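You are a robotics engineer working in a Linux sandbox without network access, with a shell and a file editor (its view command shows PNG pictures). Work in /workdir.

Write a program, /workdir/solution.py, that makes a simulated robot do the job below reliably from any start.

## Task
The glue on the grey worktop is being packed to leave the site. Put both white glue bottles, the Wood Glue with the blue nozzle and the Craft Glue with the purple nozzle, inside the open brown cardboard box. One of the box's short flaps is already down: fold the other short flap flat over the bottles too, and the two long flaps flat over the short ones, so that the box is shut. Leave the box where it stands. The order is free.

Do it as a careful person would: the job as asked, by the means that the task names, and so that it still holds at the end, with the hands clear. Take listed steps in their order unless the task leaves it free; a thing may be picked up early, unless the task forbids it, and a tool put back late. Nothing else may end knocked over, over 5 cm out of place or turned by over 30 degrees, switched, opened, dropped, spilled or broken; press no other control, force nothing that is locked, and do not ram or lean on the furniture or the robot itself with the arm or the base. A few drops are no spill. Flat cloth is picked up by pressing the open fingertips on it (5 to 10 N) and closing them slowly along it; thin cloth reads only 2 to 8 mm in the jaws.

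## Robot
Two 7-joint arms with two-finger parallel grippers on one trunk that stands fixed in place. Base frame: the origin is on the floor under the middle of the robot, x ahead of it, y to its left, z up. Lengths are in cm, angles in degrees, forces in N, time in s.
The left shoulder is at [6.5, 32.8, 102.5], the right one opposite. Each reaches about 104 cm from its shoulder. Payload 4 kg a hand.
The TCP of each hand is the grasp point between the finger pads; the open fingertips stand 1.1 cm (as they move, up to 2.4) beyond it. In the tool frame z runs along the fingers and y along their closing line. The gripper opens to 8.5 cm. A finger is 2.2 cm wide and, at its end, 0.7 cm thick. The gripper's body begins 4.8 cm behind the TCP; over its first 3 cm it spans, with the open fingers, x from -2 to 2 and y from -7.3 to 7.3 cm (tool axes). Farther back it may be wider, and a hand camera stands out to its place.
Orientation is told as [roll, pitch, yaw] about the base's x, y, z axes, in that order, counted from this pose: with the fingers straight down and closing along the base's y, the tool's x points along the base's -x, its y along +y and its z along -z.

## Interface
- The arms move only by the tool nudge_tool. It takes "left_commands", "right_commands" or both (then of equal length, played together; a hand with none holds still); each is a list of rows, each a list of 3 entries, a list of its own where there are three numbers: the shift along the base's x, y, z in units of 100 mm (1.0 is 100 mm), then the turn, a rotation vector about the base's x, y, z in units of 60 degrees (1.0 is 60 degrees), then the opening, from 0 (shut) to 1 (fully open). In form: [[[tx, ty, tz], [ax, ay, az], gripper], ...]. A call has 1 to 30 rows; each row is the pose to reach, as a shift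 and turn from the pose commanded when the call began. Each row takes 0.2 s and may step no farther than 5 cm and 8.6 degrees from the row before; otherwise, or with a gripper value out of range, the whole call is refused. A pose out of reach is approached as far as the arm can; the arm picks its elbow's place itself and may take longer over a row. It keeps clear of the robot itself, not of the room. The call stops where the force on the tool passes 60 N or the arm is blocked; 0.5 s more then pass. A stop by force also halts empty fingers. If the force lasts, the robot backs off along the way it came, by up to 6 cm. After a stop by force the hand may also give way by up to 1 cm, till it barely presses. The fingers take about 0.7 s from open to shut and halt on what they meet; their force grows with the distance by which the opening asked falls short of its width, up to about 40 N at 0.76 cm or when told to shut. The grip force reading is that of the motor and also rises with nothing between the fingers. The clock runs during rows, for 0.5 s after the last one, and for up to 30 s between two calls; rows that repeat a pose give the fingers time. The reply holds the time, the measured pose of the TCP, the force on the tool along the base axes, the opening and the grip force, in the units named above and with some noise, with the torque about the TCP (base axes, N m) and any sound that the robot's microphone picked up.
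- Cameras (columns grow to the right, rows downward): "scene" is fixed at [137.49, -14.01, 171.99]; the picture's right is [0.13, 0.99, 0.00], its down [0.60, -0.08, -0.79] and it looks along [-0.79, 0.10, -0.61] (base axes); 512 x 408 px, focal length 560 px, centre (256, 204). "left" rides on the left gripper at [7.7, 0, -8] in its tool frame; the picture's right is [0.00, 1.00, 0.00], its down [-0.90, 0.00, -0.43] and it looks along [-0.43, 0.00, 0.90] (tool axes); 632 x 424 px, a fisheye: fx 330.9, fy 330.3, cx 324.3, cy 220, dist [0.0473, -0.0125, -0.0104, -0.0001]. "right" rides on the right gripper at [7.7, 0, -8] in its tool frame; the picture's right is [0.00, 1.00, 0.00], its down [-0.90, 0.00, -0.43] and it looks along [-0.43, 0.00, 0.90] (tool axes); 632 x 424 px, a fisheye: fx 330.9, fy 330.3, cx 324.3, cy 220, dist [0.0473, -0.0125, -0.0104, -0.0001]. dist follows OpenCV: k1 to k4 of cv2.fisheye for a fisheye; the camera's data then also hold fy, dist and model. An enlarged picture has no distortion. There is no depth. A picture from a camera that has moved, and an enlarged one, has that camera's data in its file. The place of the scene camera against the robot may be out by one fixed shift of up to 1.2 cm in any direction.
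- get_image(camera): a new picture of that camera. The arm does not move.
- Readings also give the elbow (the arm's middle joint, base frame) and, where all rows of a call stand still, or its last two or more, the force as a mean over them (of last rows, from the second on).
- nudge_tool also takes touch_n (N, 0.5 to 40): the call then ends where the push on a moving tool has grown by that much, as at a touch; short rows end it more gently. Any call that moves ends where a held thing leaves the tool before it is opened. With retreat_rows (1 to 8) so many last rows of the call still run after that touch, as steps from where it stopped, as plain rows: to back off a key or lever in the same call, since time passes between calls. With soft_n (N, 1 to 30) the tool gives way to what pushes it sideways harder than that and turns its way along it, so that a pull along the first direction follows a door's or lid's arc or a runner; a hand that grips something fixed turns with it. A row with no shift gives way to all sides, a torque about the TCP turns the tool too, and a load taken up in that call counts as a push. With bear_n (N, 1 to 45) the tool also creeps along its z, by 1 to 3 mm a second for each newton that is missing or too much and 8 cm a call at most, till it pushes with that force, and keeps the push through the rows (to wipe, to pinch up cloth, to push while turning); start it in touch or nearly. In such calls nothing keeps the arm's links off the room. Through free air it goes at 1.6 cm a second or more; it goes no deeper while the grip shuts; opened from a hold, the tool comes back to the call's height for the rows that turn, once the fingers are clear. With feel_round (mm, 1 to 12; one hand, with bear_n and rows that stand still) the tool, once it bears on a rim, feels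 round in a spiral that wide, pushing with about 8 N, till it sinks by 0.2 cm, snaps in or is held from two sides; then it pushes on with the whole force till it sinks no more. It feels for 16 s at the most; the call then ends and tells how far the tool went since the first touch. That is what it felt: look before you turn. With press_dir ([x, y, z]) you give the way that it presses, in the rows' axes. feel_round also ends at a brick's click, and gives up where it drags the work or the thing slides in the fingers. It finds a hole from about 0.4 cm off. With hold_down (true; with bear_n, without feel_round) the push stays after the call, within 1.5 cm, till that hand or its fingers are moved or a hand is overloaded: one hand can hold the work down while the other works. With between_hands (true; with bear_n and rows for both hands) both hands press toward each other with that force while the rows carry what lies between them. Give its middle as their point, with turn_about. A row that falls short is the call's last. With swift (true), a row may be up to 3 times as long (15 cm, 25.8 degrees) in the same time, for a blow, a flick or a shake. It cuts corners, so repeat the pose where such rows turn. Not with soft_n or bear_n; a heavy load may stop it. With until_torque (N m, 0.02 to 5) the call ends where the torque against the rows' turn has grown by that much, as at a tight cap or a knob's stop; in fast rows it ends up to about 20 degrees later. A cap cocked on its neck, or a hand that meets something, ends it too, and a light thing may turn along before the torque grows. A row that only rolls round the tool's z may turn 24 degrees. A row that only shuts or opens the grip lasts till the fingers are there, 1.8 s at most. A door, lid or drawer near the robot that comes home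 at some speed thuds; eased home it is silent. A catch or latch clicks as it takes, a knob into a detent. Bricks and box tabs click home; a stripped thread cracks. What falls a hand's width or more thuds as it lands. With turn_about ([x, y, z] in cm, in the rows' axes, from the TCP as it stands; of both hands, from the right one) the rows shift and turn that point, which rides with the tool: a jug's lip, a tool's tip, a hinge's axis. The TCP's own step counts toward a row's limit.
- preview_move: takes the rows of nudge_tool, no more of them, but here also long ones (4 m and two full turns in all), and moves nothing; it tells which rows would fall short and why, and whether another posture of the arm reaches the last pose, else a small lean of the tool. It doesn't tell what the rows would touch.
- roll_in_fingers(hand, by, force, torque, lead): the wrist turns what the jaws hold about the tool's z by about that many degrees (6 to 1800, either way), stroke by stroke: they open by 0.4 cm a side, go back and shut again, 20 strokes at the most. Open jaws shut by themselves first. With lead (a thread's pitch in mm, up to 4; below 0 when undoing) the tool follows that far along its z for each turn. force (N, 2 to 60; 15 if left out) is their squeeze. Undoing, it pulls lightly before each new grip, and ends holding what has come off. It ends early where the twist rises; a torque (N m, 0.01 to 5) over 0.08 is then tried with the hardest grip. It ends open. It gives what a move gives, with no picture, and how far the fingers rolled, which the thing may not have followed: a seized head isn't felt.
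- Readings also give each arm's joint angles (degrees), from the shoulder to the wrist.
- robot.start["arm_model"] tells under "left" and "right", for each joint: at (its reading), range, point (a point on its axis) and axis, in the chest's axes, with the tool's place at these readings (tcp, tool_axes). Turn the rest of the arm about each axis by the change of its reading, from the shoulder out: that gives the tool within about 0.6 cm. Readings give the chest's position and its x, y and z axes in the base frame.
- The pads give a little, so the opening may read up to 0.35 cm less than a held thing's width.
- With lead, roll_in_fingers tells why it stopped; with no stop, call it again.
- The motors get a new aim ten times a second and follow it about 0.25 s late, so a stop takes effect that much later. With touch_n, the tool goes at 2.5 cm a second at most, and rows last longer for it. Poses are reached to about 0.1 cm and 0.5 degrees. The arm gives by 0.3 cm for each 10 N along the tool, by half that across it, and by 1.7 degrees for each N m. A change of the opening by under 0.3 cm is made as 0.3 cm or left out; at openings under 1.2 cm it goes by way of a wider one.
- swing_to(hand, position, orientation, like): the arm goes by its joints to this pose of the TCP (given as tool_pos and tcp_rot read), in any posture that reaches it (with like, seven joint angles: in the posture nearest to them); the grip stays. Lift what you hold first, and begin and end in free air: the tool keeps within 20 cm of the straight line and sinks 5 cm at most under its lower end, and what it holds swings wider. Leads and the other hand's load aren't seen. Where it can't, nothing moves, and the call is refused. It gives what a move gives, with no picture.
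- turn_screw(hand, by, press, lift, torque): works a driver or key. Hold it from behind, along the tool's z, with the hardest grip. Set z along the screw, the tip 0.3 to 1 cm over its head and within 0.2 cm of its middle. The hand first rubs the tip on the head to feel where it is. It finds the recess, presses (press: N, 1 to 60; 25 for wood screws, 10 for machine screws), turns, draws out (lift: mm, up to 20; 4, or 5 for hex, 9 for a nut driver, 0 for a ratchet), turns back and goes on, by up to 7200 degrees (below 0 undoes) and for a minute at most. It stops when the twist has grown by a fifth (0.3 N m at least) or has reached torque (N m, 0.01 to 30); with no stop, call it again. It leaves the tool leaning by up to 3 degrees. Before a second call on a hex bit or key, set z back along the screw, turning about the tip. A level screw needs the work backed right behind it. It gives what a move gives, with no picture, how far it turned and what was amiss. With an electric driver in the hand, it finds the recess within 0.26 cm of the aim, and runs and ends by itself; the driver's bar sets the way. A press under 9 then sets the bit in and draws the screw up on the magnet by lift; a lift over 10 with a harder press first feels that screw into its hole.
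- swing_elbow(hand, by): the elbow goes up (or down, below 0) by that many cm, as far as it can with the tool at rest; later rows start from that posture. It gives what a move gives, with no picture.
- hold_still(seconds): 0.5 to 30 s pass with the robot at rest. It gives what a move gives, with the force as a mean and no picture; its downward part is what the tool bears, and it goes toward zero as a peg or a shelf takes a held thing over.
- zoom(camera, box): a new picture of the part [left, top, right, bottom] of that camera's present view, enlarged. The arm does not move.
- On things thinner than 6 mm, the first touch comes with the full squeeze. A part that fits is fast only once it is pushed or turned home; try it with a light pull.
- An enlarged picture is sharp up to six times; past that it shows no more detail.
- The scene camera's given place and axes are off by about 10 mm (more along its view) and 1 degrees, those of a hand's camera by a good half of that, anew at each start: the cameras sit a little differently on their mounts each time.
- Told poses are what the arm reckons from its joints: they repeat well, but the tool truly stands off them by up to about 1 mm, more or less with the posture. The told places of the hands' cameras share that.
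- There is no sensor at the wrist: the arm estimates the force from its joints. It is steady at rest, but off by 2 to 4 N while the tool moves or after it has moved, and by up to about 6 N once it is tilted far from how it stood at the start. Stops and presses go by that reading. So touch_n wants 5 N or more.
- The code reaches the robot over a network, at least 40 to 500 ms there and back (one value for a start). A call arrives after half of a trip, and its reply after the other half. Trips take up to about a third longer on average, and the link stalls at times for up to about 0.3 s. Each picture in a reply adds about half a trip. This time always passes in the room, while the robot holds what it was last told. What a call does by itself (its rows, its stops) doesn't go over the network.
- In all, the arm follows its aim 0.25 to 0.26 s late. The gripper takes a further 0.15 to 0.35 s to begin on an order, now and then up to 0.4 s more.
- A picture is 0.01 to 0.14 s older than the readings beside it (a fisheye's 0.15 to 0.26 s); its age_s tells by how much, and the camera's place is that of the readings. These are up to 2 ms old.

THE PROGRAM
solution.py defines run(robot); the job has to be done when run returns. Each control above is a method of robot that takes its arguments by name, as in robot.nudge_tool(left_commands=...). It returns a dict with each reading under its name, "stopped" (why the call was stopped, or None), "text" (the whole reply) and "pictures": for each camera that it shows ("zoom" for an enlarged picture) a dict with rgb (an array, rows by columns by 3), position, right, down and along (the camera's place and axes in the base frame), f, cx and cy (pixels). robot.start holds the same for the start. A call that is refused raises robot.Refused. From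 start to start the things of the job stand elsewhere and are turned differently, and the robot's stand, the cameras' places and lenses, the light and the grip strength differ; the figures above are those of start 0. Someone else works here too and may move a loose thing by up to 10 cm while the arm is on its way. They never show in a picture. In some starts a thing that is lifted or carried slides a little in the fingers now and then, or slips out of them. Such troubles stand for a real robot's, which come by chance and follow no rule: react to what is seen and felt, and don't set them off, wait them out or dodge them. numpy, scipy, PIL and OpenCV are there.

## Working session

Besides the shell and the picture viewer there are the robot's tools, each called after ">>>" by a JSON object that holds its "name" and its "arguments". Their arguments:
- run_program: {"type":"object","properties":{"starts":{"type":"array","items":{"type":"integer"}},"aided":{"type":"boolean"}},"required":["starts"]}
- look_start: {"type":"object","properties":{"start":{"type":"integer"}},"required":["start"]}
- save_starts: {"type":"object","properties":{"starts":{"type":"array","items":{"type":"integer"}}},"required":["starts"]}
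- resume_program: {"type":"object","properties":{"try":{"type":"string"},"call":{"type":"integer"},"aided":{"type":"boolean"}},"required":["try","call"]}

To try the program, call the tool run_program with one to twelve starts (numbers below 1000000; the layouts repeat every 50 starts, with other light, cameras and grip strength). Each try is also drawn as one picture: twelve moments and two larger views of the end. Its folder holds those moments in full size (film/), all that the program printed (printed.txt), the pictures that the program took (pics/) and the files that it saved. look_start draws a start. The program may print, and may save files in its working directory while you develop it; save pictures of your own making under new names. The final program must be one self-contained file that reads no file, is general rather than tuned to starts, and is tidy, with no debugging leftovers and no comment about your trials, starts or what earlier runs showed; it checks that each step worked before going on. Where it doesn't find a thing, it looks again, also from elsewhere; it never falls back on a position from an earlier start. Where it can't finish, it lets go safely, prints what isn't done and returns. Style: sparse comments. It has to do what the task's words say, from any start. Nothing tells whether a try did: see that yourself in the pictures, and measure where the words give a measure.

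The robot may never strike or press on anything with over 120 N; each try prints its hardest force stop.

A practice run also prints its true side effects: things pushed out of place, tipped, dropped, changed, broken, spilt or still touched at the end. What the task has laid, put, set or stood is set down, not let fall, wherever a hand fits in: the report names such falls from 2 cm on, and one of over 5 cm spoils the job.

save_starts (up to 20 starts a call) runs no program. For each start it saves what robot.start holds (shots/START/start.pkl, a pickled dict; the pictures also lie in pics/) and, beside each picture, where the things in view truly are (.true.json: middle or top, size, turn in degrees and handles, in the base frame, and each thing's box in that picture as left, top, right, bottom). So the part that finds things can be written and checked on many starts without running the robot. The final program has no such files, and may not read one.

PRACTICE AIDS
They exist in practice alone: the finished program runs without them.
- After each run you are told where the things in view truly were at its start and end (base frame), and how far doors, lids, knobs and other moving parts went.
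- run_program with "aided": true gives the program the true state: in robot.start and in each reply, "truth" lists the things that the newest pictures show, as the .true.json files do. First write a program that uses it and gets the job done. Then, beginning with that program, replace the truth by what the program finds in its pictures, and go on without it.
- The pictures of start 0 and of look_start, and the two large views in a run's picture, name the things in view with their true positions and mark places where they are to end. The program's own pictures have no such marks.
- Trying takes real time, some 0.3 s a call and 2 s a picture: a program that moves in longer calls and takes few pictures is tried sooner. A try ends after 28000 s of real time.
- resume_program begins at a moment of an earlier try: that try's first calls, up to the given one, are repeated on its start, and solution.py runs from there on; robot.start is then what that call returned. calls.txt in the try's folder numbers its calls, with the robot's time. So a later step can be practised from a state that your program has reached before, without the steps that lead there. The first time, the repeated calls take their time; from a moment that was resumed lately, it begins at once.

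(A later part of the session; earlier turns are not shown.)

```bash
cd /workdir/dev; sed -n '1,275p' p3_view.py; sed -n '76,175p' p4_robot.py; grep -n "class Box" -A75 p1_model.py; ls; cat common.py
```

```text
# ---------------------------------------------------------------- pictures

MOUNT_SPREAD = np.array([0.4, 0.4, 0.8, 0.4, 0.4, 0.4])


def sample(image, pixels):
    flat = np.float32(pixels).reshape(-1, 2)
    parts = [cv2.remap(image, flat[None, i:i + 30000], None, cv2.INTER_LINEAR, borderMode=cv2.BORDER_REPLICATE)[0]
             for i in range(0, len(flat), 30000)]
    return np.concatenate(parts or [np.zeros((0, *image.shape[2:]))]).reshape(*pixels.shape[:-1], *image.shape[2:])


def hue_and_saturation(lab):
    return heading_of(lab[..., 1:]), np.hypot(lab[..., 1], lab[..., 2]) / (lab[..., 0] + 16)


def brownness(lab):
    hue, saturation = hue_and_saturation(lab)
    least = np.interp(lab[..., 0], [58, 72, 90], [0.14, 0.09, 0.06])  # brightly lit cardboard pales
    return ramp(np.abs(hue - 73), 26, 15) * ramp(saturation / least, 0.5, 1.0) * ramp(saturation, 0.68, 0.56)


class View:
    """A picture with its camera. A mount is the shift and turn by which a camera is off."""

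    def __init__(self, picture, camera, mounts, robot_spheres):
        self.camera, self.mounts, self.robot_spheres = camera, mounts, robot_spheres
        self.rgb = np.ascontiguousarray(picture["rgb"], np.uint8)
        self.origin = np.array(picture["position"], float)
        self.axes = np.column_stack([picture[k] for k in ("right", "down", "along")]).astype(float)
        self.focal = np.array([picture["f"], picture.get("fy", picture["f"])], float)
        self.centre = np.array([picture["cx"], picture["cy"]], float)
        self.size = np.array(self.rgb.shape[1::-1])
        self.dist = picture.get("dist")
        self.lab = cv2.cvtColor(cv2.GaussianBlur(np.float32(self.rgb) / 255, (0, 0), 0.7), cv2.COLOR_RGB2Lab)
        light = self.lab[..., :1] + 16
        tint = (self.lab[..., 1:] / light)[::4, ::4].reshape(-1, 2)
        greys = tint[(np.linalg.norm(tint, axis=1) < 0.14) & (light[::4, ::4].ravel() > 45)]
        if len(greys) > 800:
            self.lab[..., 1:] -= light * np.median(greys, axis=0)

    def frame(self, mount=None):
        mount = self.mounts[self.camera] if mount is None else mount
        turn = Rotation.from_rotvec(mount[3:], degrees=True).as_matrix()
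        return self.origin + self.axes @ mount[:3], self.axes @ turn

    @property
    def eye(self):
        return self.frame()[0]

    def bend(self, angle):
        return angle * np.polyval([*self.dist[::-1], 1.0], angle * angle)

    def project(self, points, mount=None):
        eye, axes = self.frame(mount)
        p = (points - eye) @ axes
        if self.dist is None:
            return p[..., :2] / np.maximum(p[..., 2:], 1e-3) * self.focal + self.centre
        radius = np.maximum(np.linalg.norm(p[..., :2], axis=-1, keepdims=True), 1e-9)
        angle = np.minimum(np.arctan2(radius, p[..., 2:]), 1.45)
        return p[..., :2] / radius * self.bend(angle) * self.focal + self.centre

    def rays(self, pixels):
        p = (pixels - self.centre) / self.focal
        if self.dist is not None:
            radius = np.maximum(np.linalg.norm(p, axis=-1, keepdims=True), 1e-9)
            angles = np.linspace(0, 1.45, 400)
            p = p / radius * np.tan(np.interp(radius, self.bend(angles), angles))
        return unit(np.concatenate([p, np.ones_like(p[..., :1])], -1)) @ self.frame()[1].T

    def within(self, pixels, border=2):
        return ((pixels > border) & (pixels < self.size - 1 - border)).all(-1)

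    def behind(self, points, spheres):
        middles, radii = spheres[:, :3] - self.eye, spheres[:, 3]
        sight = points - self.eye
        nearest = unit(sight) @ middles.T
        along = np.clip(nearest, 0, np.linalg.norm(sight, axis=-1)[..., None])
        return (dot(middles, middles) - 2 * along * nearest + along ** 2 < radii ** 2).any(-1)

    def shows(self, points, box, slack=0.8):
        sight = points - self.eye
        return (self.within(self.project(points)) & ~self.behind(points, self.robot_spheres)
                & (box.first_hit(self.eye, unit(sight)) > np.linalg.norm(sight, axis=-1) - slack))


# ---------------------------------------------------------------- finding the box

class Outline:
    """Points on the edges that the box should show in a view, and where the picture has them."""

    def __init__(self, view, box, parts=range(5), spacing=1.2):
        eye, rows = view.eye, [np.zeros((0, 5))]
        middles, frames, halves = box.slabs()
        for part in parts:
            half, seen_from = halves[part], (eye - middles[part]) @ frames[part]
            for i, j, k in ((0, 1, 2), (1, 2, 0), (2, 0, 1)):
                for sj, sk in ((1, 1), (1, -1), (-1, 1), (-1, -1)):
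                    if half[i] > 1 and (sj * seen_from[j] > half[j]) != (sk * seen_from[k] > half[k]):
                        row = np.zeros((int(2 * half[i] / spacing), 5))
                        row[:, i] = np.linspace(0.8 - half[i], half[i] - 0.8, len(row))
                        row[:, [j, k, 3, 4]] = sj * half[j], sk * half[k], part, i
                        rows.append(row)
        rows = np.vstack(rows)
        self.view, self.local, self.part = view, rows[:, :3], rows[:, 3].astype(int)
        points = self.points(box)
        tangents = frames[self.part, :, rows[:, 4].astype(int)]
        outward = unit(np.cross(tangents, points - eye))
        outward *= np.sign(dot(outward, points - middles[self.part]))[:, None]
        self.pixels = view.project(points)
        along = unit(view.project(points + 0.2 * tangents) - self.pixels)
        self.normals = along[:, ::-1] * [1, -1]
        self.normals *= np.sign(dot(self.normals, view.project(points + 0.2 * outward) - self.pixels))[:, None]
        distance = np.linalg.norm(points - eye, axis=1)
        behind = box.first_hit(eye, unit(points + 0.9 * outward - eye)) - distance
        keep = view.shows(points, box) & (behind > 2.5) & view.within(self.pixels, 6)
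        self.trust = np.where(behind > 200, 1.0, 0.5)
        # the rim and the seams show as edges however the flaps stand, so what lines up with them proves nothing
        to_rim = (WORKTOP + FLAPS[1, 2] - eye[2]) / np.minimum(points[:, 2:] - eye[2], -1e-3)
        u, v, _ = np.abs(box.local(eye + to_rim * (points - eye))).T
        lines = np.abs([u - BOX_HALF[0], v - BOX_HALF[1], u - FLAPS[0, 1] + FLAPS[0, 4], v]).min(0)
        self.proof = self.trust * ((lines > 1.0) | (u > BOX_HALF[0] + 1) | (v > BOX_HALF[1] + 1))
        for name in ("local", "part", "pixels", "normals", "trust", "proof"):
            setattr(self, name, getattr(self, name)[keep])

    def points(self, box):
        middles, frames, _ = box.slabs()
        return middles[self.part] + np.einsum("nij,nj->ni", frames[self.part], self.local)

    def match(self, reach):
        """The offset of the likeliest edge along each normal, and how clear that edge is."""
        self.reach, steps = reach, np.arange(-reach - 4, reach + 5)
        line = self.pixels[:, None] + steps[:, None] * self.normals[:, None]
        side = 1.2 * self.normals[:, None, ::-1] * [1, -1]
        lab = sum(sample(self.view.lab, line + k * side) for k in (-1, 0, 1)) / 3
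        change = (lab[:, 2:-4] - lab[:, 4:-2]) * [0.6, 1, 1]
        contrast = np.linalg.norm(change, axis=-1)
        brown = brownness(lab)
        inner, outer = brown[:, :-6], brown[:, 6:]
        clear = contrast / (contrast + 4) * (0.15 + 0.85 * inner) * (1 - 0.4 * outer * (self.trust[:, None] > 0.9))
        peak = (contrast[:, 1:-1] >= contrast[:, :-2]) & (contrast[:, 1:-1] >= contrast[:, 2:])
        best = np.argmax(peak * clear[:, 1:-1] * np.exp(-0.5 * (steps[4:-4] / (1.2 * reach)) ** 2), 1)
        rows = np.arange(len(best))
        a, b, c = (contrast[rows, best + k] for k in range(3))
        self.offsets = best - reach + np.clip(0.5 * (c - a) / np.maximum(2 * b - a - c, 1e-6), -0.5, 0.5)
        self.clarity = peak[rows, best] * ramp(clear[rows, best + 1], 0.1, 0.5)
        return self

    def found(self):
        return self.clarity * ramp(np.abs(self.offsets) / self.reach, 0.73, 0.4)

    def misses(self, box, mount):
        return dot(self.view.project(self.points(box), mount) - self.pixels, self.normals) - self.offsets


def fit_box(views, box, spread, reaches, cameras=()):
    """Fits the box, and the mounts of these cameras, to the edges in the views."""
    mounts = views[0].mounts
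    values = np.concatenate([box.values()] + [mounts[c] for c in cameras])
    prior = np.r_[box.values(), np.zeros(6 * len(cameras))]
    spread = np.concatenate([spread] + [MOUNT_SPREAD * (2.2 if c == "scene" else 1) for c in cameras])

    def misses(v, outlines):
        tried = dict(mounts, **dict(zip(cameras, v[7:].reshape(-1, 6))))
        return np.concatenate([o.misses(Box(*v[:3], v[3:7]), tried[o.view.camera]) for o in outlines])

    for reach in reaches:
        outlines = [Outline(view, box).match(reach) for view in views]
        trust = np.concatenate([o.trust * o.clarity for o in outlines])
        miss = misses(values, outlines)
        jac = np.column_stack([misses(values + 0.01 * e, outlines) - miss for e in np.eye(len(values))]) / 0.01
        step = np.zeros(len(values))
        for width in np.geomspace(reach, max(0.8, reach / 6), 8):
            weight = trust / (1 + ((miss + jac @ step) / width) ** 2) ** 2 / (2 + width ** 2)
            step = -np.linalg.solve((jac.T * weight) @ jac + np.diag(spread ** -2.0),
                                    jac.T @ (weight * miss) + (values - prior) / spread ** 2)
        values = values + step
        values[3:7] = np.clip(values[3:7], FLAT, FULLY_OPEN)
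        box = Box(*values[:3], values[3:7])
        mounts.update(zip(cameras, values[7:].reshape(-1, 6)))
    return box


def agreement(views, box, parts=range(5), reach=3):
    """How many of the box's expected edge points the views show, and how many there are."""
    outlines = [Outline(view, box, parts).match(reach) for view in views]
    return sum(o.found() @ o.proof for o in outlines), sum(o.proof.sum() for o in outlines)


def merit(views, box, parts=range(5), reach=3):
    found, expected = agreement(views, box, parts, reach)
    return found - 0.35 * expected


def face_points(box, flap):
    hinge, along, up, _ = box.flap_frame(flap, box.angles[flap])
    s, r = np.meshgrid(np.linspace(-0.92, 0.92, 16) * FLAPS[flap, 3], np.linspace(0.1, 0.9, 7) * FLAPS[flap, 4])
    return hinge + s.reshape(-1, 1) * along + r.reshape(-1, 1) * up


def flap_merits(view, box, flap, angles):
    """How well a view bears out each angle: by the flap's edges, and by cardboard showing where
    otherwise the room or the dark inside of the box would."""
    faces = np.vstack([face_points(box, other) for other in range(4)])
    faces = faces[view.shows(faces, box)]
    lit = np.percentile(sample(view.lab[..., 0], view.project(faces)), 70) if len(faces) else 60
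    merits = []
    for angle in angles:
        tried = box.with_angle(flap, angle)
        points = face_points(tried, flap)
        rays, lab = unit(points - view.eye), sample(view.lab, view.project(points))
        beyond = tried.first_hit(view.eye, rays, skip=flap)
        u, v, height = box.local(view.eye + (beyond[:, None] - 0.3) * rays).T
        inside = (np.abs(u) < BOX_HALF[0]) & (np.abs(v) < BOX_HALF[1]) & (height < 16)
        brown = brownness(lab)
        evidence = (beyond > 1e3) * (1.6 * brown - 1.2) + inside * (2 * brown * ramp(lab[:, 0] / lit, 0.5, 0.75) - 1)
        weight = view.shows(points, tried) * np.abs(rays @ tried.flap_frame(flap, angle)[3])
        merits.append(merit([view], tried, [flap], 4) + evidence @ weight)
    return np.array(merits)


def likely_boxes(view, like, shift, turn, count):
    """Where a box, shifted and turned from this one by up to so much, best fits the brown in a view."""
    grid, yaws = np.arange(-shift, shift + 1, 2.0), like.yaw + np.arange(-turn, turn + 1, min(turn / 5, 10))
    places = like.origin + np.stack(np.broadcast_arrays(grid[:, None], grid, 0), -1).reshape(-1, 3)
    lab = cv2.GaussianBlur(view.lab, (0, 0), 1.5)
    brown = np.float32(brownness(view.lab))
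    places = places[sample(cv2.GaussianBlur(brown, (0, 0), 12), view.project(places + 20 * UP)) > 0.15]
    brown = cv2.GaussianBlur(brown, (0, 0), 1.5)
    rays = view.rays(np.mgrid[:view.size[1]:4, :view.size[0]:4][::-1].transpose(1, 2, 0))
    at_flaps = view.eye + rays * (WORKTOP + 28 - view.eye[2]) / np.minimum(rays[..., 2:], -0.1)
    unhidden = np.float32(~view.behind(at_flaps, view.robot_spheres))
    middles, frames, halves = Box(0, 0, 0, like.angles).slabs()
    run = np.linspace(-0.8, 0.8, 6)
    rim = np.array([(s, 1, 0, 1) for s in run] + [(e, s, e, 0) for e in (1, -1) for s in run[::2] + 0.2])
    pairs = np.concatenate([middles[f] + (rim[:, :2] * halves[f, :2] + d * rim[:, 2:])[None] @ frames[f, :, :2].T
                            for f in range(4) for d in (-1.6, 1.6)]).reshape(4, 2, -1, 3)
    scores = []
    for yaw in yaws:
        pixels = view.project((pairs @ Box(0, 0, yaw).axes.T)[None] + (places * [1, 1, 0])[:, None, None, None])
        b, colour = sample(brown, pixels), sample(lab, pixels)
        step = np.linalg.norm((colour[:, :, 0] - colour[:, :, 1]) * [0.6, 1, 1], axis=-1)
        edges = b[:, :, 0] * (0.7 + ramp(step, 2, 14) - 0.3 * b[:, :, 1])
        shown = sample(unhidden, pixels[:, :, 0] / 4) * view.within(pixels[:, :, 0])
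        scores.append((edges * shown).sum((1, 2)) / (shown.sum((1, 2)) + 20))
    scores, boxes = np.array(scores), []
    while len(boxes) < count and scores.size and scores.max() > 0:
        k, place = np.unravel_index(np.argmax(scores), scores.shape)
        boxes.append(Box(*places[place, :2], yaws[k], like.angles))
        apart = np.linalg.norm(places - places[place], axis=1)
        scores[np.ix_(np.abs(wrap(yaws - yaws[k])) < 18, apart < 6)] = 0
        scores[:, apart < 20] *= 0.95
    return boxes


def best_box(views, boxes, cameras=()):
    """Fits each of these boxes; gives the share of the best one's edges that is seen, and that box."""
    mounts = views[0].mounts
    before, best = dict(mounts), (0.0, None, dict(mounts))
    for box in boxes:
        box = fit_box(views, box, np.array([4, 4, 8, 1, 1, 1, 0.01]), (14, 9, 6, 4), cameras)
        found, expected = agreement(views, box)
        best = max(best, (found / (expected + 20), box, dict(mounts)), key=lambda item: item[0])
        mounts.update(before)
    mounts.update(best[2])
    return best[:2]
class Eyes:
    """The cameras, and what they have shown of the box and the worktop."""
    SAME_BOX = np.array([0.7, 0.7, 2, 5, 5, 5, 5])

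    def __init__(self, hands):
        self.hands = hands
        self.mounts = {camera: np.zeros(6) for camera in CAMERAS}
        self.box, self.worktop = None, Worktop()
        self.doubted, self.false_alarms, self.flap_doubts = None, [np.zeros(7)], np.zeros(3)

    def take(self, arm=None):
        camera = arm.hand if arm else "scene"
        picture = self.hands.robot.get_image(camera=camera)["pictures"][camera]
        spheres = np.vstack([other.spheres() for other in self.hands.arms])
        apart = np.linalg.norm(spheres[:, :3] - picture["position"], axis=1) > spheres[:, 3] + 1.5
        return View(picture, camera, self.mounts, spheres[apart])

    def find_box(self, views):
        for some in (views, views[:1]):
            self.mounts.update({camera: np.zeros(6) for camera in CAMERAS})
            boxes = [box for view in some[:2] for box in likely_boxes(view, Box(55, 0, 0), 70, 180, 12)]
            share, box = best_box(some, boxes, ["scene"])
            if share > 0.5:
                self.box = best_box(some, [box, box.end_for_end()], ["scene"])[1]
                return

    def calibrate(self, views):
        """Fits the box and the cameras' mounts together; tells whether every view agrees."""
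        self.box = fit_box(views, self.box, np.array([4, 4, 4, 1, 1, 1, 0.1]), (30, 20, 14, 9, 6, 4, 3, 3), CAMERAS)
        self.box = max(self.box, self.box.end_for_end(), key=lambda box: merit(views, box))
        return all(found > 0.45 * expected - 8 for found, expected in (agreement([view], self.box) for view in views))

    def map_worktop(self, pair, bottles):
        known = World(self.box, [capsule for bottle in bottles for capsule in bottle.capsules()])
        self.worktop.add(stereo_points(*pair, self.box, bottles), known)

    def refit_box(self, views):
        """Takes up a shift or turn of the box that the views show."""
        before, expected = self.box, agreement(views, self.box)[1]
        spread = np.array([1, 1, 2, 0.01 if before.covered() else 3, 3, 3, 0.01])

        def consider(box):
            box = fit_box(views, box, spread, (9, 6, 4, 3))
            if merit(views, box) > merit(views, self.box) + 5 + 0.04 * expected:
                self.box = box

        consider(before)
        if agreement(views, self.box)[0] < 0.65 * expected:
            boxes = [box for view in views[:2] for box in likely_boxes(view, before, 14, 30, 8 // len(views[:2]))]
            consider(best_box(views, boxes)[1] or before)
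        if (np.abs(self.box.values() - before.values() - self.false_alarms) < self.SAME_BOX).all(1).any():
            self.box = before

    def turned_flaps(self, views, allowance):
        """Each flap that seems to stand otherwise than was thought, its angle, and how strongly it seems so."""
        for flap in (1, 2) if self.box.covered() else (0, 1, 2):
            angles = np.r_[self.box.angles[flap], np.arange(FLAT, FULLY_OPEN + 1, 2.5)]
            merits = sum(flap_merits(view, self.box, flap, angles) for view in views)
            angle, gain = angles[np.argmax(merits)], merits.max() - merits[0]
            if abs(angle - angles[0]) >= 5 and gain > 7 + 2 * len(views) + allowance[flap]:
                yield flap, angle, gain

    def set_flap(self, flap, angle):
        self.box, self.flap_doubts[flap] = self.box.with_angle(flap, angle), 0.0

    def follow_box(self, views, touched=None):
        """Keeps the box's place up to date; tells whether it and its flaps were as they were thought to be."""
        before = self.box
        self.refit_box(views)
        unchanged = self.box is before
        # a flap that is seen edge-on or in shadow is easily misread, so a few views only raise a doubt
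        for flap, _, gain in self.turned_flaps(views, self.flap_doubts):
            if flap != touched:
                self.flap_doubts[flap], unchanged = gain, False
        if not unchanged:
            self.doubted = self.doubted or before
        return unchanged

    def settle_box(self, views):
        """Decides from many views whether a change that a few of them showed is real."""
        before, change = self.doubted, self.box.values() - self.doubted.values()
        self.box = max(before, self.box, key=lambda box: merit(views, box))
        self.refit_box(views)
        for flap, angle, _ in self.turned_flaps(views, np.zeros(3)):
            self.set_flap(flap, angle)
        if (np.abs(self.box.values() - before.values()) < self.SAME_BOX).all():
            self.false_alarms.append(change)
        self.doubted = None
246:class Box:
247-    def __init__(self, x, y, yaw, angles=(30.0, 45.0, 45.0, FLAT)):
248-        self.origin = np.array([x, y, WORKTOP])
249-        self.yaw = yaw
250-        self.angles = np.array(angles, float)
251-        self.axes = np.column_stack([level(yaw), level(yaw + 90), UP])
252-        self._slabs = None
253-
254-    def values(self):
255-        return np.r_[self.origin[:2], self.yaw, self.angles]
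256-
257-    def with_angle(self, flap, angle):
258-        other = Box(*self.values()[:3], self.angles)
259-        other.angles[flap] = angle
260-        return other
261-
262-    def end_for_end(self):
263-        return Box(*self.origin[:2], self.yaw + 180, self.angles[[0, 2, 1, 3]])
264-
265-    def flat(self, flap):
266-        return self.angles[flap] < FLAT + 4
267-
268-    def covered(self):
269-        """Whether a long flap lies over the short ones."""
270-        return self.flat(0) and self.angles[1:3].min() < -45
271-
272-    def local(self, points):
273-        return (points - self.origin) @ self.axes
274-
275-    def place(self, u, v, height):
276-        return self.origin + np.stack(np.broadcast_arrays(u, v, height), -1) @ self.axes.T
277-
278-    def opening(self):
279-        return self.place((FLAPS[3, 4] - FLAPS[3, 1] + BOX_HALF[0]) / 2, 0.0, BOX_HEIGHT)
280-
281-    def holds(self, points):
282-        local = self.local(points)
283-        return (np.abs(local[..., :2]) < BOX_HALF).all(-1) & (local[..., 2] < BOX_HEIGHT - 2)
284-
285-    def support(self, points):
286-        """The height of what lies under the points: worktop, box bottom or folded flap."""
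287-        u, v, height = np.moveaxis(self.local(points), -1, 0)
288-        over_box = (np.abs(u) < BOX_HALF[0]) & (np.abs(v) < BOX_HALF[1])
289-        over_flap = (height > BOX_HEIGHT) & (u < FLAPS[3, 4] - FLAPS[3, 1] + 1)
290-        return WORKTOP + over_box * np.where(over_flap, BOX_HEIGHT + CARD, BOX_FLOOR)
291-
292-    def flap_frame(self, flap, angle):
293-        """Middle of the hinge, and the directions along it, up the flap and out of its outer face."""
294-        direction, distance, height = FLAPS[flap, :3]
295-        out, a = level(self.yaw + direction), np.radians(angle)[..., None]
296-        return (self.origin + distance * out + height * UP, np.cross(UP, out),
297-                out * np.sin(a) + UP * np.cos(a), out * np.cos(a) - UP * np.sin(a))
298-
299-    def slabs(self):
300-        """Middles, axes and half sizes of the four flaps and of the body."""
301-        if self._slabs is None:
302-            hinges, along, up, out = np.stack([self.flap_frame(f, self.angles[f]) for f in range(4)], 1)
303-            halves = np.c_[FLAPS[:, 3], FLAPS[:, 4] / 2, [CARD / 2] * 4]
304-            self._slabs = (np.vstack([hinges + up * FLAPS[:, 4:] / 2, self.origin + BOX_HEIGHT / 2 * UP]),
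305-                           np.concatenate([np.stack([along, up, out], -1), self.axes[None]]),
306-                           np.vstack([halves, [*BOX_HALF, BOX_HEIGHT / 2]]))
307-        return self._slabs
308-
309-    def first_hit(self, eye, rays, skip=None):
310-        """How far each ray goes before it meets a flap, a wall or the bottom."""
311-        middles, frames, halves = self.slabs()
312-        start = np.einsum("ki,kij->kj", eye - middles, frames)
313-        way = np.einsum("...i,kij->...kj", rays, frames)
314-        way = np.where(np.abs(way) < 1e-9, 1e-9, way)
315-        entry, leave = (-np.sign(way) * halves - start) / way, (np.sign(way) * halves - start) / way
316-        first, last = entry.max(-1), leave.min(-1)
317-        meets = (first < last) & (last > 0)
318-        through_top = (first[..., 4] < 0) | (first[..., 4] == entry[..., 4, 2])
319-        first[..., 4] = np.where(through_top, last[..., 4], first[..., 4])
320-        return np.where(meets & (np.arange(5) != skip), first, 1e4).min(-1)
321-
blind.py
build.sh
common.py
cut.py
debug.py
embed.py
final_solution.py
force.py
kin0.py
knock.py
lib0.py
mock.py
mont.py
moved.py
old_job.py
p1_model.py
p2_plan.py
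p3_caps.py
p3_truth.py
p3_view.py
p4_robot.py
p5_job.py
resume.py
run_truth.py
t_1003.py
t_127.py
t_17.py
t_307.py
t_after.py
t_alarm.py
t_alarm2.py
t_blind.py
t_bot.py
t_cal.py
t_check.py
t_colour.py
t_colour2.py
t_dims.py
t_drop.py
t_drop2.py
t_end.py
t_find.py
t_flap.py
t_fold.py
t_fold2.py
t_fold3.py
t_follow.py
t_hand.py
t_hand2.py
t_held.py
t_lie.py
t_light.py
t_light2.py
t_light3.py
t_lyfit.py
t_lying.py
t_map.py
t_margin.py
t_margin2.py
t_moved.py
t_moved2.py
t_plan.py
t_prof.py
t_rank.py
t_right.py
t_rough.py
t_shift.py
t_stat.py
t_tr.py
import json,pickle,sys,time,os
os.environ.setdefault('OPENBLAS_NUM_THREADS','1')
import numpy as np
np.set_printoptions(precision=1,suppress=True,linewidth=200)
def load(parts):
    g={}
    for p in parts: exec(compile(open(f'/workdir/dev/{p}.py').read(),p,'exec'),g)
    return g
def start(i): return pickle.load(open(f'/workdir/shots/{i}/start.pkl','rb'))
def truth(i):
    T={}
    for c in ['scene','left','right']:
        for t in json.load(open(f'/workdir/shots/{i}/pics/000_{c}.true.json'))['things']: T[(t['name'],tuple(t['centre']))]=t
    T=list(T.values()); box=[t for t in T if t['name']=='cardboard box'][0]
    bs=sorted([t for t in T if t['name']=='glue bottle'],key=lambda t:-np.arctan2(t['centre'][1],t['centre'][0]))
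    return (box['centre'][0],box['centre'][1],box['yaw']),[(b['centre'][0],b['centre'][1],b['yaw']) for b in bs]
import glob,cv2
def records(run):
    rec=pickle.load(open(f'/workdir/runs/{run}/rec.pkl','rb'))
    files=[f for f in sorted(glob.glob(f'/workdir/runs/{run}/pics/*.png')) if not os.path.basename(f).startswith('000')]
    for r,f in zip(rec,files):
        assert r['cam'] in f
        r['file']=f; r['pic']=dict(r['pic'],rgb=cv2.imread(f)[:,:,::-1].copy())
    return rec[:len(files)]
def blockers(g,arms,cam,origin):
    S=np.vstack([a.spheres() for a in arms]); return S[np.linalg.norm(S[:,:3]-origin,axis=1)>S[:,3]+1.5]
def set_arms(g,arms,reply):
    for a in arms:
        a.q=np.radians(reply[a.hand+'_joint angles']); a.pose=g['pose_of'](np.array(reply[a.hand+'_tool_pos']),a.told_axes(reply)); a.width=min(8.5,max(0,reply[a.hand+'_gripper_width']))
def draw(g,v,box,out=None,sc=1):
    im=cv2.resize(v.rgb,None,fx=sc,fy=sc,interpolation=cv2.INTER_CUBIC); o=g['Outline'](v,box).match(3)
    for p,f in zip(o.pixels,o.found()): cv2.circle(im,tuple(((p+.5)*sc-.5).round().astype(int).tolist()),1,(0,255,0) if f>.5 else (255,0,0),-1)
    if out: cv2.imwrite(out,im[:,:,::-1])
    return im
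RUNS=['007_start0','007_start2']+['008_start%d'%i for i in(6,17,23,25,29,44)]
def true_box(g,T,like=None):
    b=[t for t in T if t['name']=='cardboard box']
    if not b: return None
    b=b[0]; yaw=b['yaw']; ang=np.full(4,np.nan); ys=[]
    for t in T:
        if 'flap' in t['name']:
            h=g['heading_of'](np.array(t['pivot'])-b['centre']); k=np.argmin(np.abs(g['wrap'](h-yaw-g['FLAPS'][:,0]))); ang[k]=t['now']; ys.append(g['wrap'](h-yaw-g['FLAPS'][k,0]))
    return np.r_[b['centre'][:2],yaw+(np.mean(ys) if ys else 0),ang]
def run_views(g,run):
    i=int(run.split('start')[1]); s=start(i); arms=[g['Arm'](s,h) for h in g['HANDS']]; M={c:np.zeros(6) for c in('scene','left','right')}
    p=s['pictures']['scene']; first=g['View'](p,'scene',M,blockers(g,arms,'scene',p['position'])); R=records(run)
    for r in R:
        set_arms(g,arms,r['reply']); r['view']=g['View'](r['pic'],r['cam'],M,blockers(g,arms,r['cam'],r['pic']['position'])); r['poses']={a.hand:a.pose.copy() for a in arms}
    return first,R,M
def calibrated(g,run):
    first,R,M=run_views(g,run); MS=('scene','left','right')
    sc,box=g['search_box']([first],g['Box'](0,0,0),(55,0),70,np.arange(0,360,10.),['scene'])
    V=[r['view'] for r in R if 'measure_box' in r['caller']]
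    box=g['fit_box'](V,box,np.array([4,4,4,1,1,1,.1]),(30,20,14,9,6,4,3,3),MS)
    return first,R,M,V,box
def table_frame(i): return {17:-45.,25:45.}.get(i,0.)
def fake_worktop(g,i,box):
    W=g['Worktop'](); R=g['Box'](0,0,table_frame(i)); G=np.stack(np.meshgrid(np.arange(50,118,.5),np.arange(-62,95,.5),[0.]),-1).reshape(-1,3); P=[]
    def blk(x0,x1,y0,y1,h): G[(G[:,0]>x0)&(G[:,0]<x1)&(G[:,1]>y0)&(G[:,1]<y1),2]=h
    for k in ((86,92,-51,-45,19),(97,103,-12,18,5),(91,105,15,20,4),(103,111,-40,-26,3),(63,75,54,78,3.5),(98,112,45,54,24),(92,108,64,74,26)):
        blk(*k)
        P.append(np.stack(np.meshgrid(np.arange(k[0],k[1],.7),np.arange(k[2],k[3],.7),np.arange(1,k[4],.7)),-1).reshape(-1,3))
    P=R.place(*np.vstack([G]+P).T); P=P[~box.holds(P)]; W.add(P,g['World'](box)); return W
def ready_arms(g,i,box):
    s=start(i); arms=[g['Arm'](s,h) for h in g['HANDS']]
    for arm in arms:
        h=arm.side*max(arm.side*g['heading_of'](box.origin-arm.shoulder)+35,12); arm.pose=np.r_[(arm.shoulder+42*g['level'](h))[:2],139,h,58,0]; arm.q=arm.roomy_posture(arm.pose)
    return arms
def why(g,plan,thr=.75):
    S=g['Score']; old=S.limit; out=[]
    def lim(s,e,room,w=1.):
        x=np.maximum(e/room,0); f=sys._getframe(1); nm=f.f_code.co_name; ln=f.f_lineno
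        if nm=='keep_clear': ln='%d<%d'%(ln,f.f_back.f_lineno)
        if x.max()>thr: out.append('%s:%s %.2f@%s'%(nm[:6],ln,x.max(),tuple(int(k) for k in np.unravel_index(x.argmax(),x.shape)[1:])))
        old(s,e,room,w)
    S.limit=lim; plan.judge(plan.values[None]); S.limit=old; return '; '.join(out)
def edit(f,pairs):
    s=open(f).read()
    for a,b in pairs:
        assert s.count(a)==1,(s.count(a),a)
        s=s.replace(a,b)
    open(f,'w').write(s)
def rec_views(g,run,sel=None):
    """records with views built from the mounts and box that the job had then"""
    i=int(run.split('start')[1])%50; s=start(i); arms=[g['Arm'](s,h) for h in g['HANDS']]
    rec=pickle.load(open(f'/workdir/runs/{run}/rec.pkl','rb'))
    files=[f for f in sorted(glob.glob(f'/workdir/runs/{run}/pics/*.png'),key=lambda f:int(os.path.basename(f).split('_')[0])) if not os.path.basename(f).startswith('000')]
    out={}
    for k,(r,f) in enumerate(zip(rec,files),1):
        if sel is not None and not(sel(k,r) if callable(sel) else k in sel): continue
        assert r['cam'] in f
        set_arms(g,arms,r['reply']); r['file']=f; M=rec[min(max(k,9),len(rec)-1)]['mounts']
        r['view']=g['View'](dict(r['pic'],rgb=cv2.imread(f)[:,:,::-1].copy()),r['cam'],M,blockers(g,arms,r['cam'],r['pic']['position']))
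        b=rec[min(max(k,9),len(rec)-1)]['box']; r['Box']=g['Box'](*b[:3],b[3:]); out[k]=r
    return out
```

```bash
cd /workdir/dev; cat t_1003.py; echo ----; cat debug.py; echo ----; cat knock.py; echo; grep -n "^FLAPS" -B3 -A8 p1_model.py; grep -n "def spheres" -A22 p1_model.py; cat ../runs/042_start2112/pics/146_left.json; ls ../runs | tr '\n' ' ' | cut -c1-100; ls ../runs/*/rec.pkl | wc -l
```

```text
from common import *
g=load(['p1_model','p2_plan','p3_view','p3_caps','p4_robot'])
R=rec_views(g,'028_start1003',lambda k,r: k<=18)
box=R[9]['Box']; print(box.values())
ims=[]
for k,r in R.items():
    if k<10: continue
    v=r['view']; out=[]
    for flap in (0,1,2):
        A=np.r_[box.angles[flap],np.arange(-90,61,2.5)]
        m=g['flap_merits'](v,box,flap,A)
        e=[g['merit']([v],box.with_angle(flap,a),[flap],4) for a in (A[0],A[np.argmax(m)],-90)]
        out.append('f%d now %.0f(e%.0f) best %.0f(e%.0f)@%.0f flat %.0f(e%.0f)'%(flap,m[0],e[0],m.max(),e[1],A[np.argmax(m)],m[1],e[2]))
    print(k,r['cam'],r['caller'][:20],' | '.join(out))
    if k in (10,11,12,14,15):
        b=g['brownness'](v.lab); im=np.hstack([v.rgb,np.uint8(np.repeat(b[...,None],3,2)*255)]); ims.append(cv2.resize(im,(1000,int(1000*im.shape[0]/im.shape[1]))))
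cv2.imwrite('/tmp/m.png',np.vstack(ims)[:,:,::-1])
----


# ======== development only
import pickle,time,sys,traceback
np.set_printoptions(precision=1,suppress=True,linewidth=250)
D=dict(t=0,truth={},rec=[],job=None,T0=time.time(),brief=[]); LOG=open('log.txt','w')
def log(*a,brief=False):
    s=' '.join(('%.2f'%x if isinstance(x,(float,np.floating)) else str(x)) for x in a); LOG.write('[%.0f] %s\n'%(D['t'],s)); LOG.flush()
    if brief: D['brief'].append(s)
def tb(b):
    T=[t for t in D.get('T',[]) if t['name']=='glue bottle']
    if not T or b is None: return ''
    t=min(T,key=lambda t:np.linalg.norm(t['centre']-b.at(8.75))); return 'err%s tilt%s/%.0f yaw%s/%.0f'%(b.at(8.75)-t['centre'],t.get('tilt'),angle_between(b.axis,UP),t.get('yaw'),heading_of(b.axis))
def bs(b): return 'None' if b is None else '%s%s'%(b.cap,'' if b.axis[2]>.999 else (b.axis*100).round().astype(int))
def wrap_(owner,name,after=None,before=None):
    f=getattr(owner,name) if owner else globals()[name]
    def w(*a,**k):
        if before: before(*a,**k)
        r=f(*a,**k)
        if after: after(r,*a,**k)
        return r
    setattr(owner,name,w) if owner else globals().__setitem__(name,w)
def on_call(r,s,control,**k):
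    D['t']=r.get('time_s',D['t']); D['n']=D.get('n',0)+1
    if control!='get_image': D['reply']=r
    if control=='get_image':
        cam=k['camera']; D['T']=r.get('truth',[]); J=D['job']; f=sys._getframe(2); names=[]
        while f and len(names)<3:
            if f.f_code.co_name not in('w','<listcomp>','take'): names.append(f.f_code.co_name)
            f=f.f_back
        D['rec'].append(dict(cam=cam,caller='/'.join(names),truth=D['T'],reply={a:b for a,b in D['reply'].items() if a not in('pictures','truth','text')},pic={a:b for a,b in r['pictures'][cam].items() if a!='rgb'},
            box=J.box and J.box.values(),mounts={c:m.copy() for c,m in J.eyes.mounts.items()},bottles={n:(b.cap,b.axis) for n,b in J.bottles.items()}))
        pickle.dump(D['rec'],open('rec.pkl','wb'))
    if r.get('stopped') and not('as much as was asked' in r['stopped'] and k.get('touch_n')==5): log('STOP',r['stopped'][:110],'call',D['n'],brief=True)
wrap_(Hands,'call',on_call)
wrap_(Hands,'play',lambda r,s,arm,keys,**k: r=='it fell short' and log('SHORT',arm.pose,np.atleast_2d(keys)[-1],np.degrees(arm.q),brief=True))
wrap_(Hands,'lower',lambda r,s,arm,h,b: log(' lowered to',arm.pose[2]-h,'w',arm.width))
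wrap_(Hands,'grip',lambda r,s,arm,w: w==0 and log(' grip',arm.width,'call',D['n']))
wrap_(Trouble,'__init__',lambda r,s,m: log('TROUBLE',m,'call',D.get('n'),brief=True))
def boxerr(box):
    T=D.get('T',[]); b=[t for t in T if t['name']=='cardboard box']
    return '' if not b or box is None else 'true %s %s %s'%(b[0]['centre'][:2],b[0]['yaw'],[t['now'] for t in T if 'flap' in t['name']])
wrap_(Eyes,'find_box',lambda r,s,v: log('find_box',r,s.box and s.box.values(),boxerr(s.box)))
wrap_(Eyes,'calibrate',lambda r,s,v: log('calibrate',r,s.box.values(),boxerr(s.box),[round(float(f/(e+.01)),2) for f,e in(agreement([x],s.box) for x in v)],brief=not r))
wrap_(Eyes,'follow_box',lambda r,s,v,t=None: (not r or np.any(D['b0']!=s.box.values())) and log('BOX' if not r else 'box',len(v),D['b0'],'>',s.box.values() if np.any(D['b0']!=s.box.values()) else s.flap_doubts,boxerr(s.box),brief=not r),lambda s,v,t=None: D.__setitem__('b0',s.box.values()))
wrap_(None,'sightings',lambda r,n,v,box: log('  sight',n[0],len(v),'pic',len(D['rec']),' '.join('%.1f%s'%(s,bs(b)) for s,b in r[:3]),tb(r[0][1]) if r else ''))
wrap_(Job,'locate',lambda r,s,n: log('located',n,r,bs(s.bottles.get(n)),brief=not r or not s.bottles[n].standing()))
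wrap_(Job,'glance',lambda r,s,n,arm,e: r is None and log('GONE',n[0],bs(e),'pic',len(D['rec']),brief=True))
wrap_(Job,'fetch',lambda r,s,n,p: log('left',n[0],bs(s.bottles.get(n)),'packed',s.packed(n)),
      lambda s,n,p: (log('%s%s%s%s:%.0f/%.2f'%(n[0],p.arm.hand[0],'' if p.by_cap else '-up','' if p.into_box else '-STAGE',p.cost,p.fault),brief=True),log(' keys','call',D['n'],str(p.path().round().astype(int)).replace('\n',''))))
wrap_(Job,'drag',None,lambda s,n,p: (log('%s%s-DRAG:%.0f/%.2f'%(n[0],p.arm.hand[0],p.cost,p.fault),brief=True),log(' keys','call',D['n'],str(p.path().round().astype(int)).replace('\n',''))))
def dump(job,*a):
    D.setdefault('states',{})[D['n']]=dict(box=job.box.values(),mounts={c:m.copy() for c,m in job.eyes.mounts.items()},bottles={n:(b.cap,b.axis) for n,b in job.bottles.items()},unsure=set(job.unsure),worktop={k:np.copy(v) if v is not None else None for k,v in vars(job.eyes.worktop).items()})
    pickle.dump(D['states'],open('states.pkl','wb'))
wrap_(Job,'review_box',None,dump); wrap_(Job,'plan_next',None,dump)
wrap_(Job,'expect_fall',None,lambda s,n: log('FALL',n[0],s.box.local(s.bottles[n].at(0.)).round().astype(int),brief=True))
wrap_(Job,'push',None,lambda s,p: (log('f%d%s%s>%.0f:%.2f'%(p.flap,p.arm.hand[0],'*'*abs(p.finger),p.last,p.fault),brief=True),log(' call',D['n'],p.values[:5])))
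wrap_(Eyes,'settle_box',lambda r,s,v: log('settled',s.box.values(),'false alarms',len(s.false_alarms)-1,brief=True))
_work=Job.work
def work(s):
    try: _work(s)
    except Trouble: raise
    except Exception: log(traceback.format_exc(),brief=True); raise
Job.work=work
wrap_(Job,'__init__',lambda r,s,robot: D.__setitem__('job',s))
_run=run
class Proxy:
    def __init__(s,r): s.r=r; D['reply']=r.start
    def __getattr__(s,k): return getattr(s.r,k)
    def get_image(s,camera): r=s.r.get_image(camera=camera); on_call(r,None,'get_image',camera=camera); return r
def run(robot):
    robot=Proxy(robot)
    try: _run(robot)
    except Exception: log(traceback.format_exc(),brief=True)
    print('%.0fs/%.0fs'%(D['t'],time.time()-D['T0']),' | '.join(D['brief']))
----

# dev only: turns a flap without telling the job, and leaves out one stroke, to practise the recovery
KD=set(); _pk=Job.pack; _push=Job.push
def pack(s):
    _push(s,s.strokes(0,-35.,(0,1,-1))); s.eyes.set_flap(0,30.); s.eyes.doubted=None; log('KNOCKED',brief=True); _pk(s)
def push(s,stroke):
    if stroke.flap and stroke.last<=FLAT and not KD:
        KD.add(1); log('SKIPPED',stroke.flap,brief=True); s.eyes.set_flap(stroke.flap,FLAT)
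        s.check_box(*s.look([stroke.arm],s.box.place(0.,0.,22.),50,pitch=42)); return
    _push(s,stroke)
Job.pack,Job.push=pack,push

25-BOX_HEIGHT = 22.7
26-BOX_FLOOR = 0.6
27-# direction from the box's middle, hinge distance, hinge height, half width, length
28:FLAPS = np.array([[0, 18.7, 22.7, 13.13, 13.7], [90, 13.7, 23.13, 18.53, 13.6],
29-                  [-90, 13.7, 23.13, 18.53, 13.6], [180, 18.7, 22.7, 13.13, 13.7]])
30-FLAP_NAMES = ("short flap", "first long flap", "second long flap", "folded short flap")
31-FLAT, WIDE_OPEN, FULLY_OPEN = -90.0, 58.0, 60.0
32-
33-CAP_HEIGHT = 14.0
34-CAP_RADIUS = 1.45
35-BOTTLE_HALF = np.array([3.3, 2.1])
36-
230:    def spheres(self):
231-        """The arm as it hides things from a camera."""
232-        points = self.forward(self.q[None])[2][0]
233-        hand = hand_spheres(self.width)
234-        hand[:, :3] = self.pose[:3] + hand[:, :3] @ axes_of(self.pose).T
235-        links = between(np.array([self.shoulder, points[3], points[5]]), [10, 10])
236-        return np.vstack([hand + [0, 0, 0, 0.3], np.c_[links, np.full(len(links), 6.5)]])
237-
238-    def capsules(self):
239-        tcp, axes, points, _ = (v[0] for v in self.forward(self.q[None]))
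240-        return [(self.shoulder, points[3], 7.0), (points[3], points[5], 7.0),
241-                (points[5], tcp - 5 * axes[:, 2], 10.0)]
242-
243-
244-# ---------------------------------------------------------------- the things
245-
246-class Box:
247-    def __init__(self, x, y, yaw, angles=(30.0, 45.0, 45.0, FLAT)):
248-        self.origin = np.array([x, y, WORKTOP])
249-        self.yaw = yaw
250-        self.angles = np.array(angles, float)
251-        self.axes = np.column_stack([level(yaw), level(yaw + 90), UP])
252-        self._slabs = None
--
362:    def spheres(self):
363-        a = unit(np.cross(self.axis, UP if abs(self.axis[2]) < 0.7 else level(0.0)))
364-        b = np.cross(self.axis, a)
365-        rim = [np.r_[self.at(1.2) + 1.9 * d, 1.6] for d in (a, b, -a, -b)]
366-        return np.array(rim + [np.r_[self.at(h), r] for h, r in ((3.3, 3.3), (6.3, 3.3), (9.2, 3.2), (16.2, 1.3))])
367-
368-
369-class World:
370-    """What a moving arm has to keep clear of."""
371-
372-    def __init__(self, box, capsules=(), worktop=None):
373-        self.box, self.capsules, self.worktop = box, list(capsules), worktop
374-
375-    def plus(self, capsules):
376-        return World(self.box, self.capsules + list(capsules), self.worktop)
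377-
378-    def distance(self, points, skip=None):
379-        """For points laid out as [..., xyz, n]; the worktop itself is left out."""
380-        x, y, z = (np.ascontiguousarray(points[..., i, :], np.float32) for i in range(3))
381-        nearest = self.box.distance(x, y, z, skip)
382-        for a, b, radius in self.capsules:
383-            low, high = (np.minimum(a, b) - radius - 9).tolist(), (np.maximum(a, b) + radius + 9).tolist()
384-            near = np.nonzero((x > low[0]) & (x < high[0]) & (y > low[1]) & (y < high[1]) & (z < high[2]))
{"position": [49.39, 27.19, 151.68], "right": [-0.8062, -0.5916, -0.0016], "down": [-0.4737, 0.6472, -0.5973], "along": [0.3544, -0.4808, -0.8021], "f": 330.9, "cx": 324.3, "cy": 220.0, "fy": 330.3, "dist": [0.0473, -0.0125, -0.0104, -0.0001], "model": "fisheye", "age_s": 0.193}004_start27 005_start21 006_start27 007_start0 007_start2 008_start17 008_start23 008_start25 008_st
73
```

```bash
cd /workdir/runs/042_start2112/pics; python - <<'E'
import cv2,numpy as np
n=['141_left','142_scene','146_left','148_left','150_left','155_right','157_right','159_right','172_right','178_left','180_left','182_left','189_right','191_right','193_right','196_scene']
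T=[]
for x in n:
    t=cv2.resize(cv2.imread(x+'.png'),(380,260),interpolation=cv2.INTER_AREA); cv2.putText(t,x,(3,16),0,.55,(0,255,255),2); T.append(t)
cv2.imwrite('/tmp/m.png',np.vstack([np.hstack(T[i:i+4]) for i in range(0,16,4)]))
E
```

```text
(no output)
```

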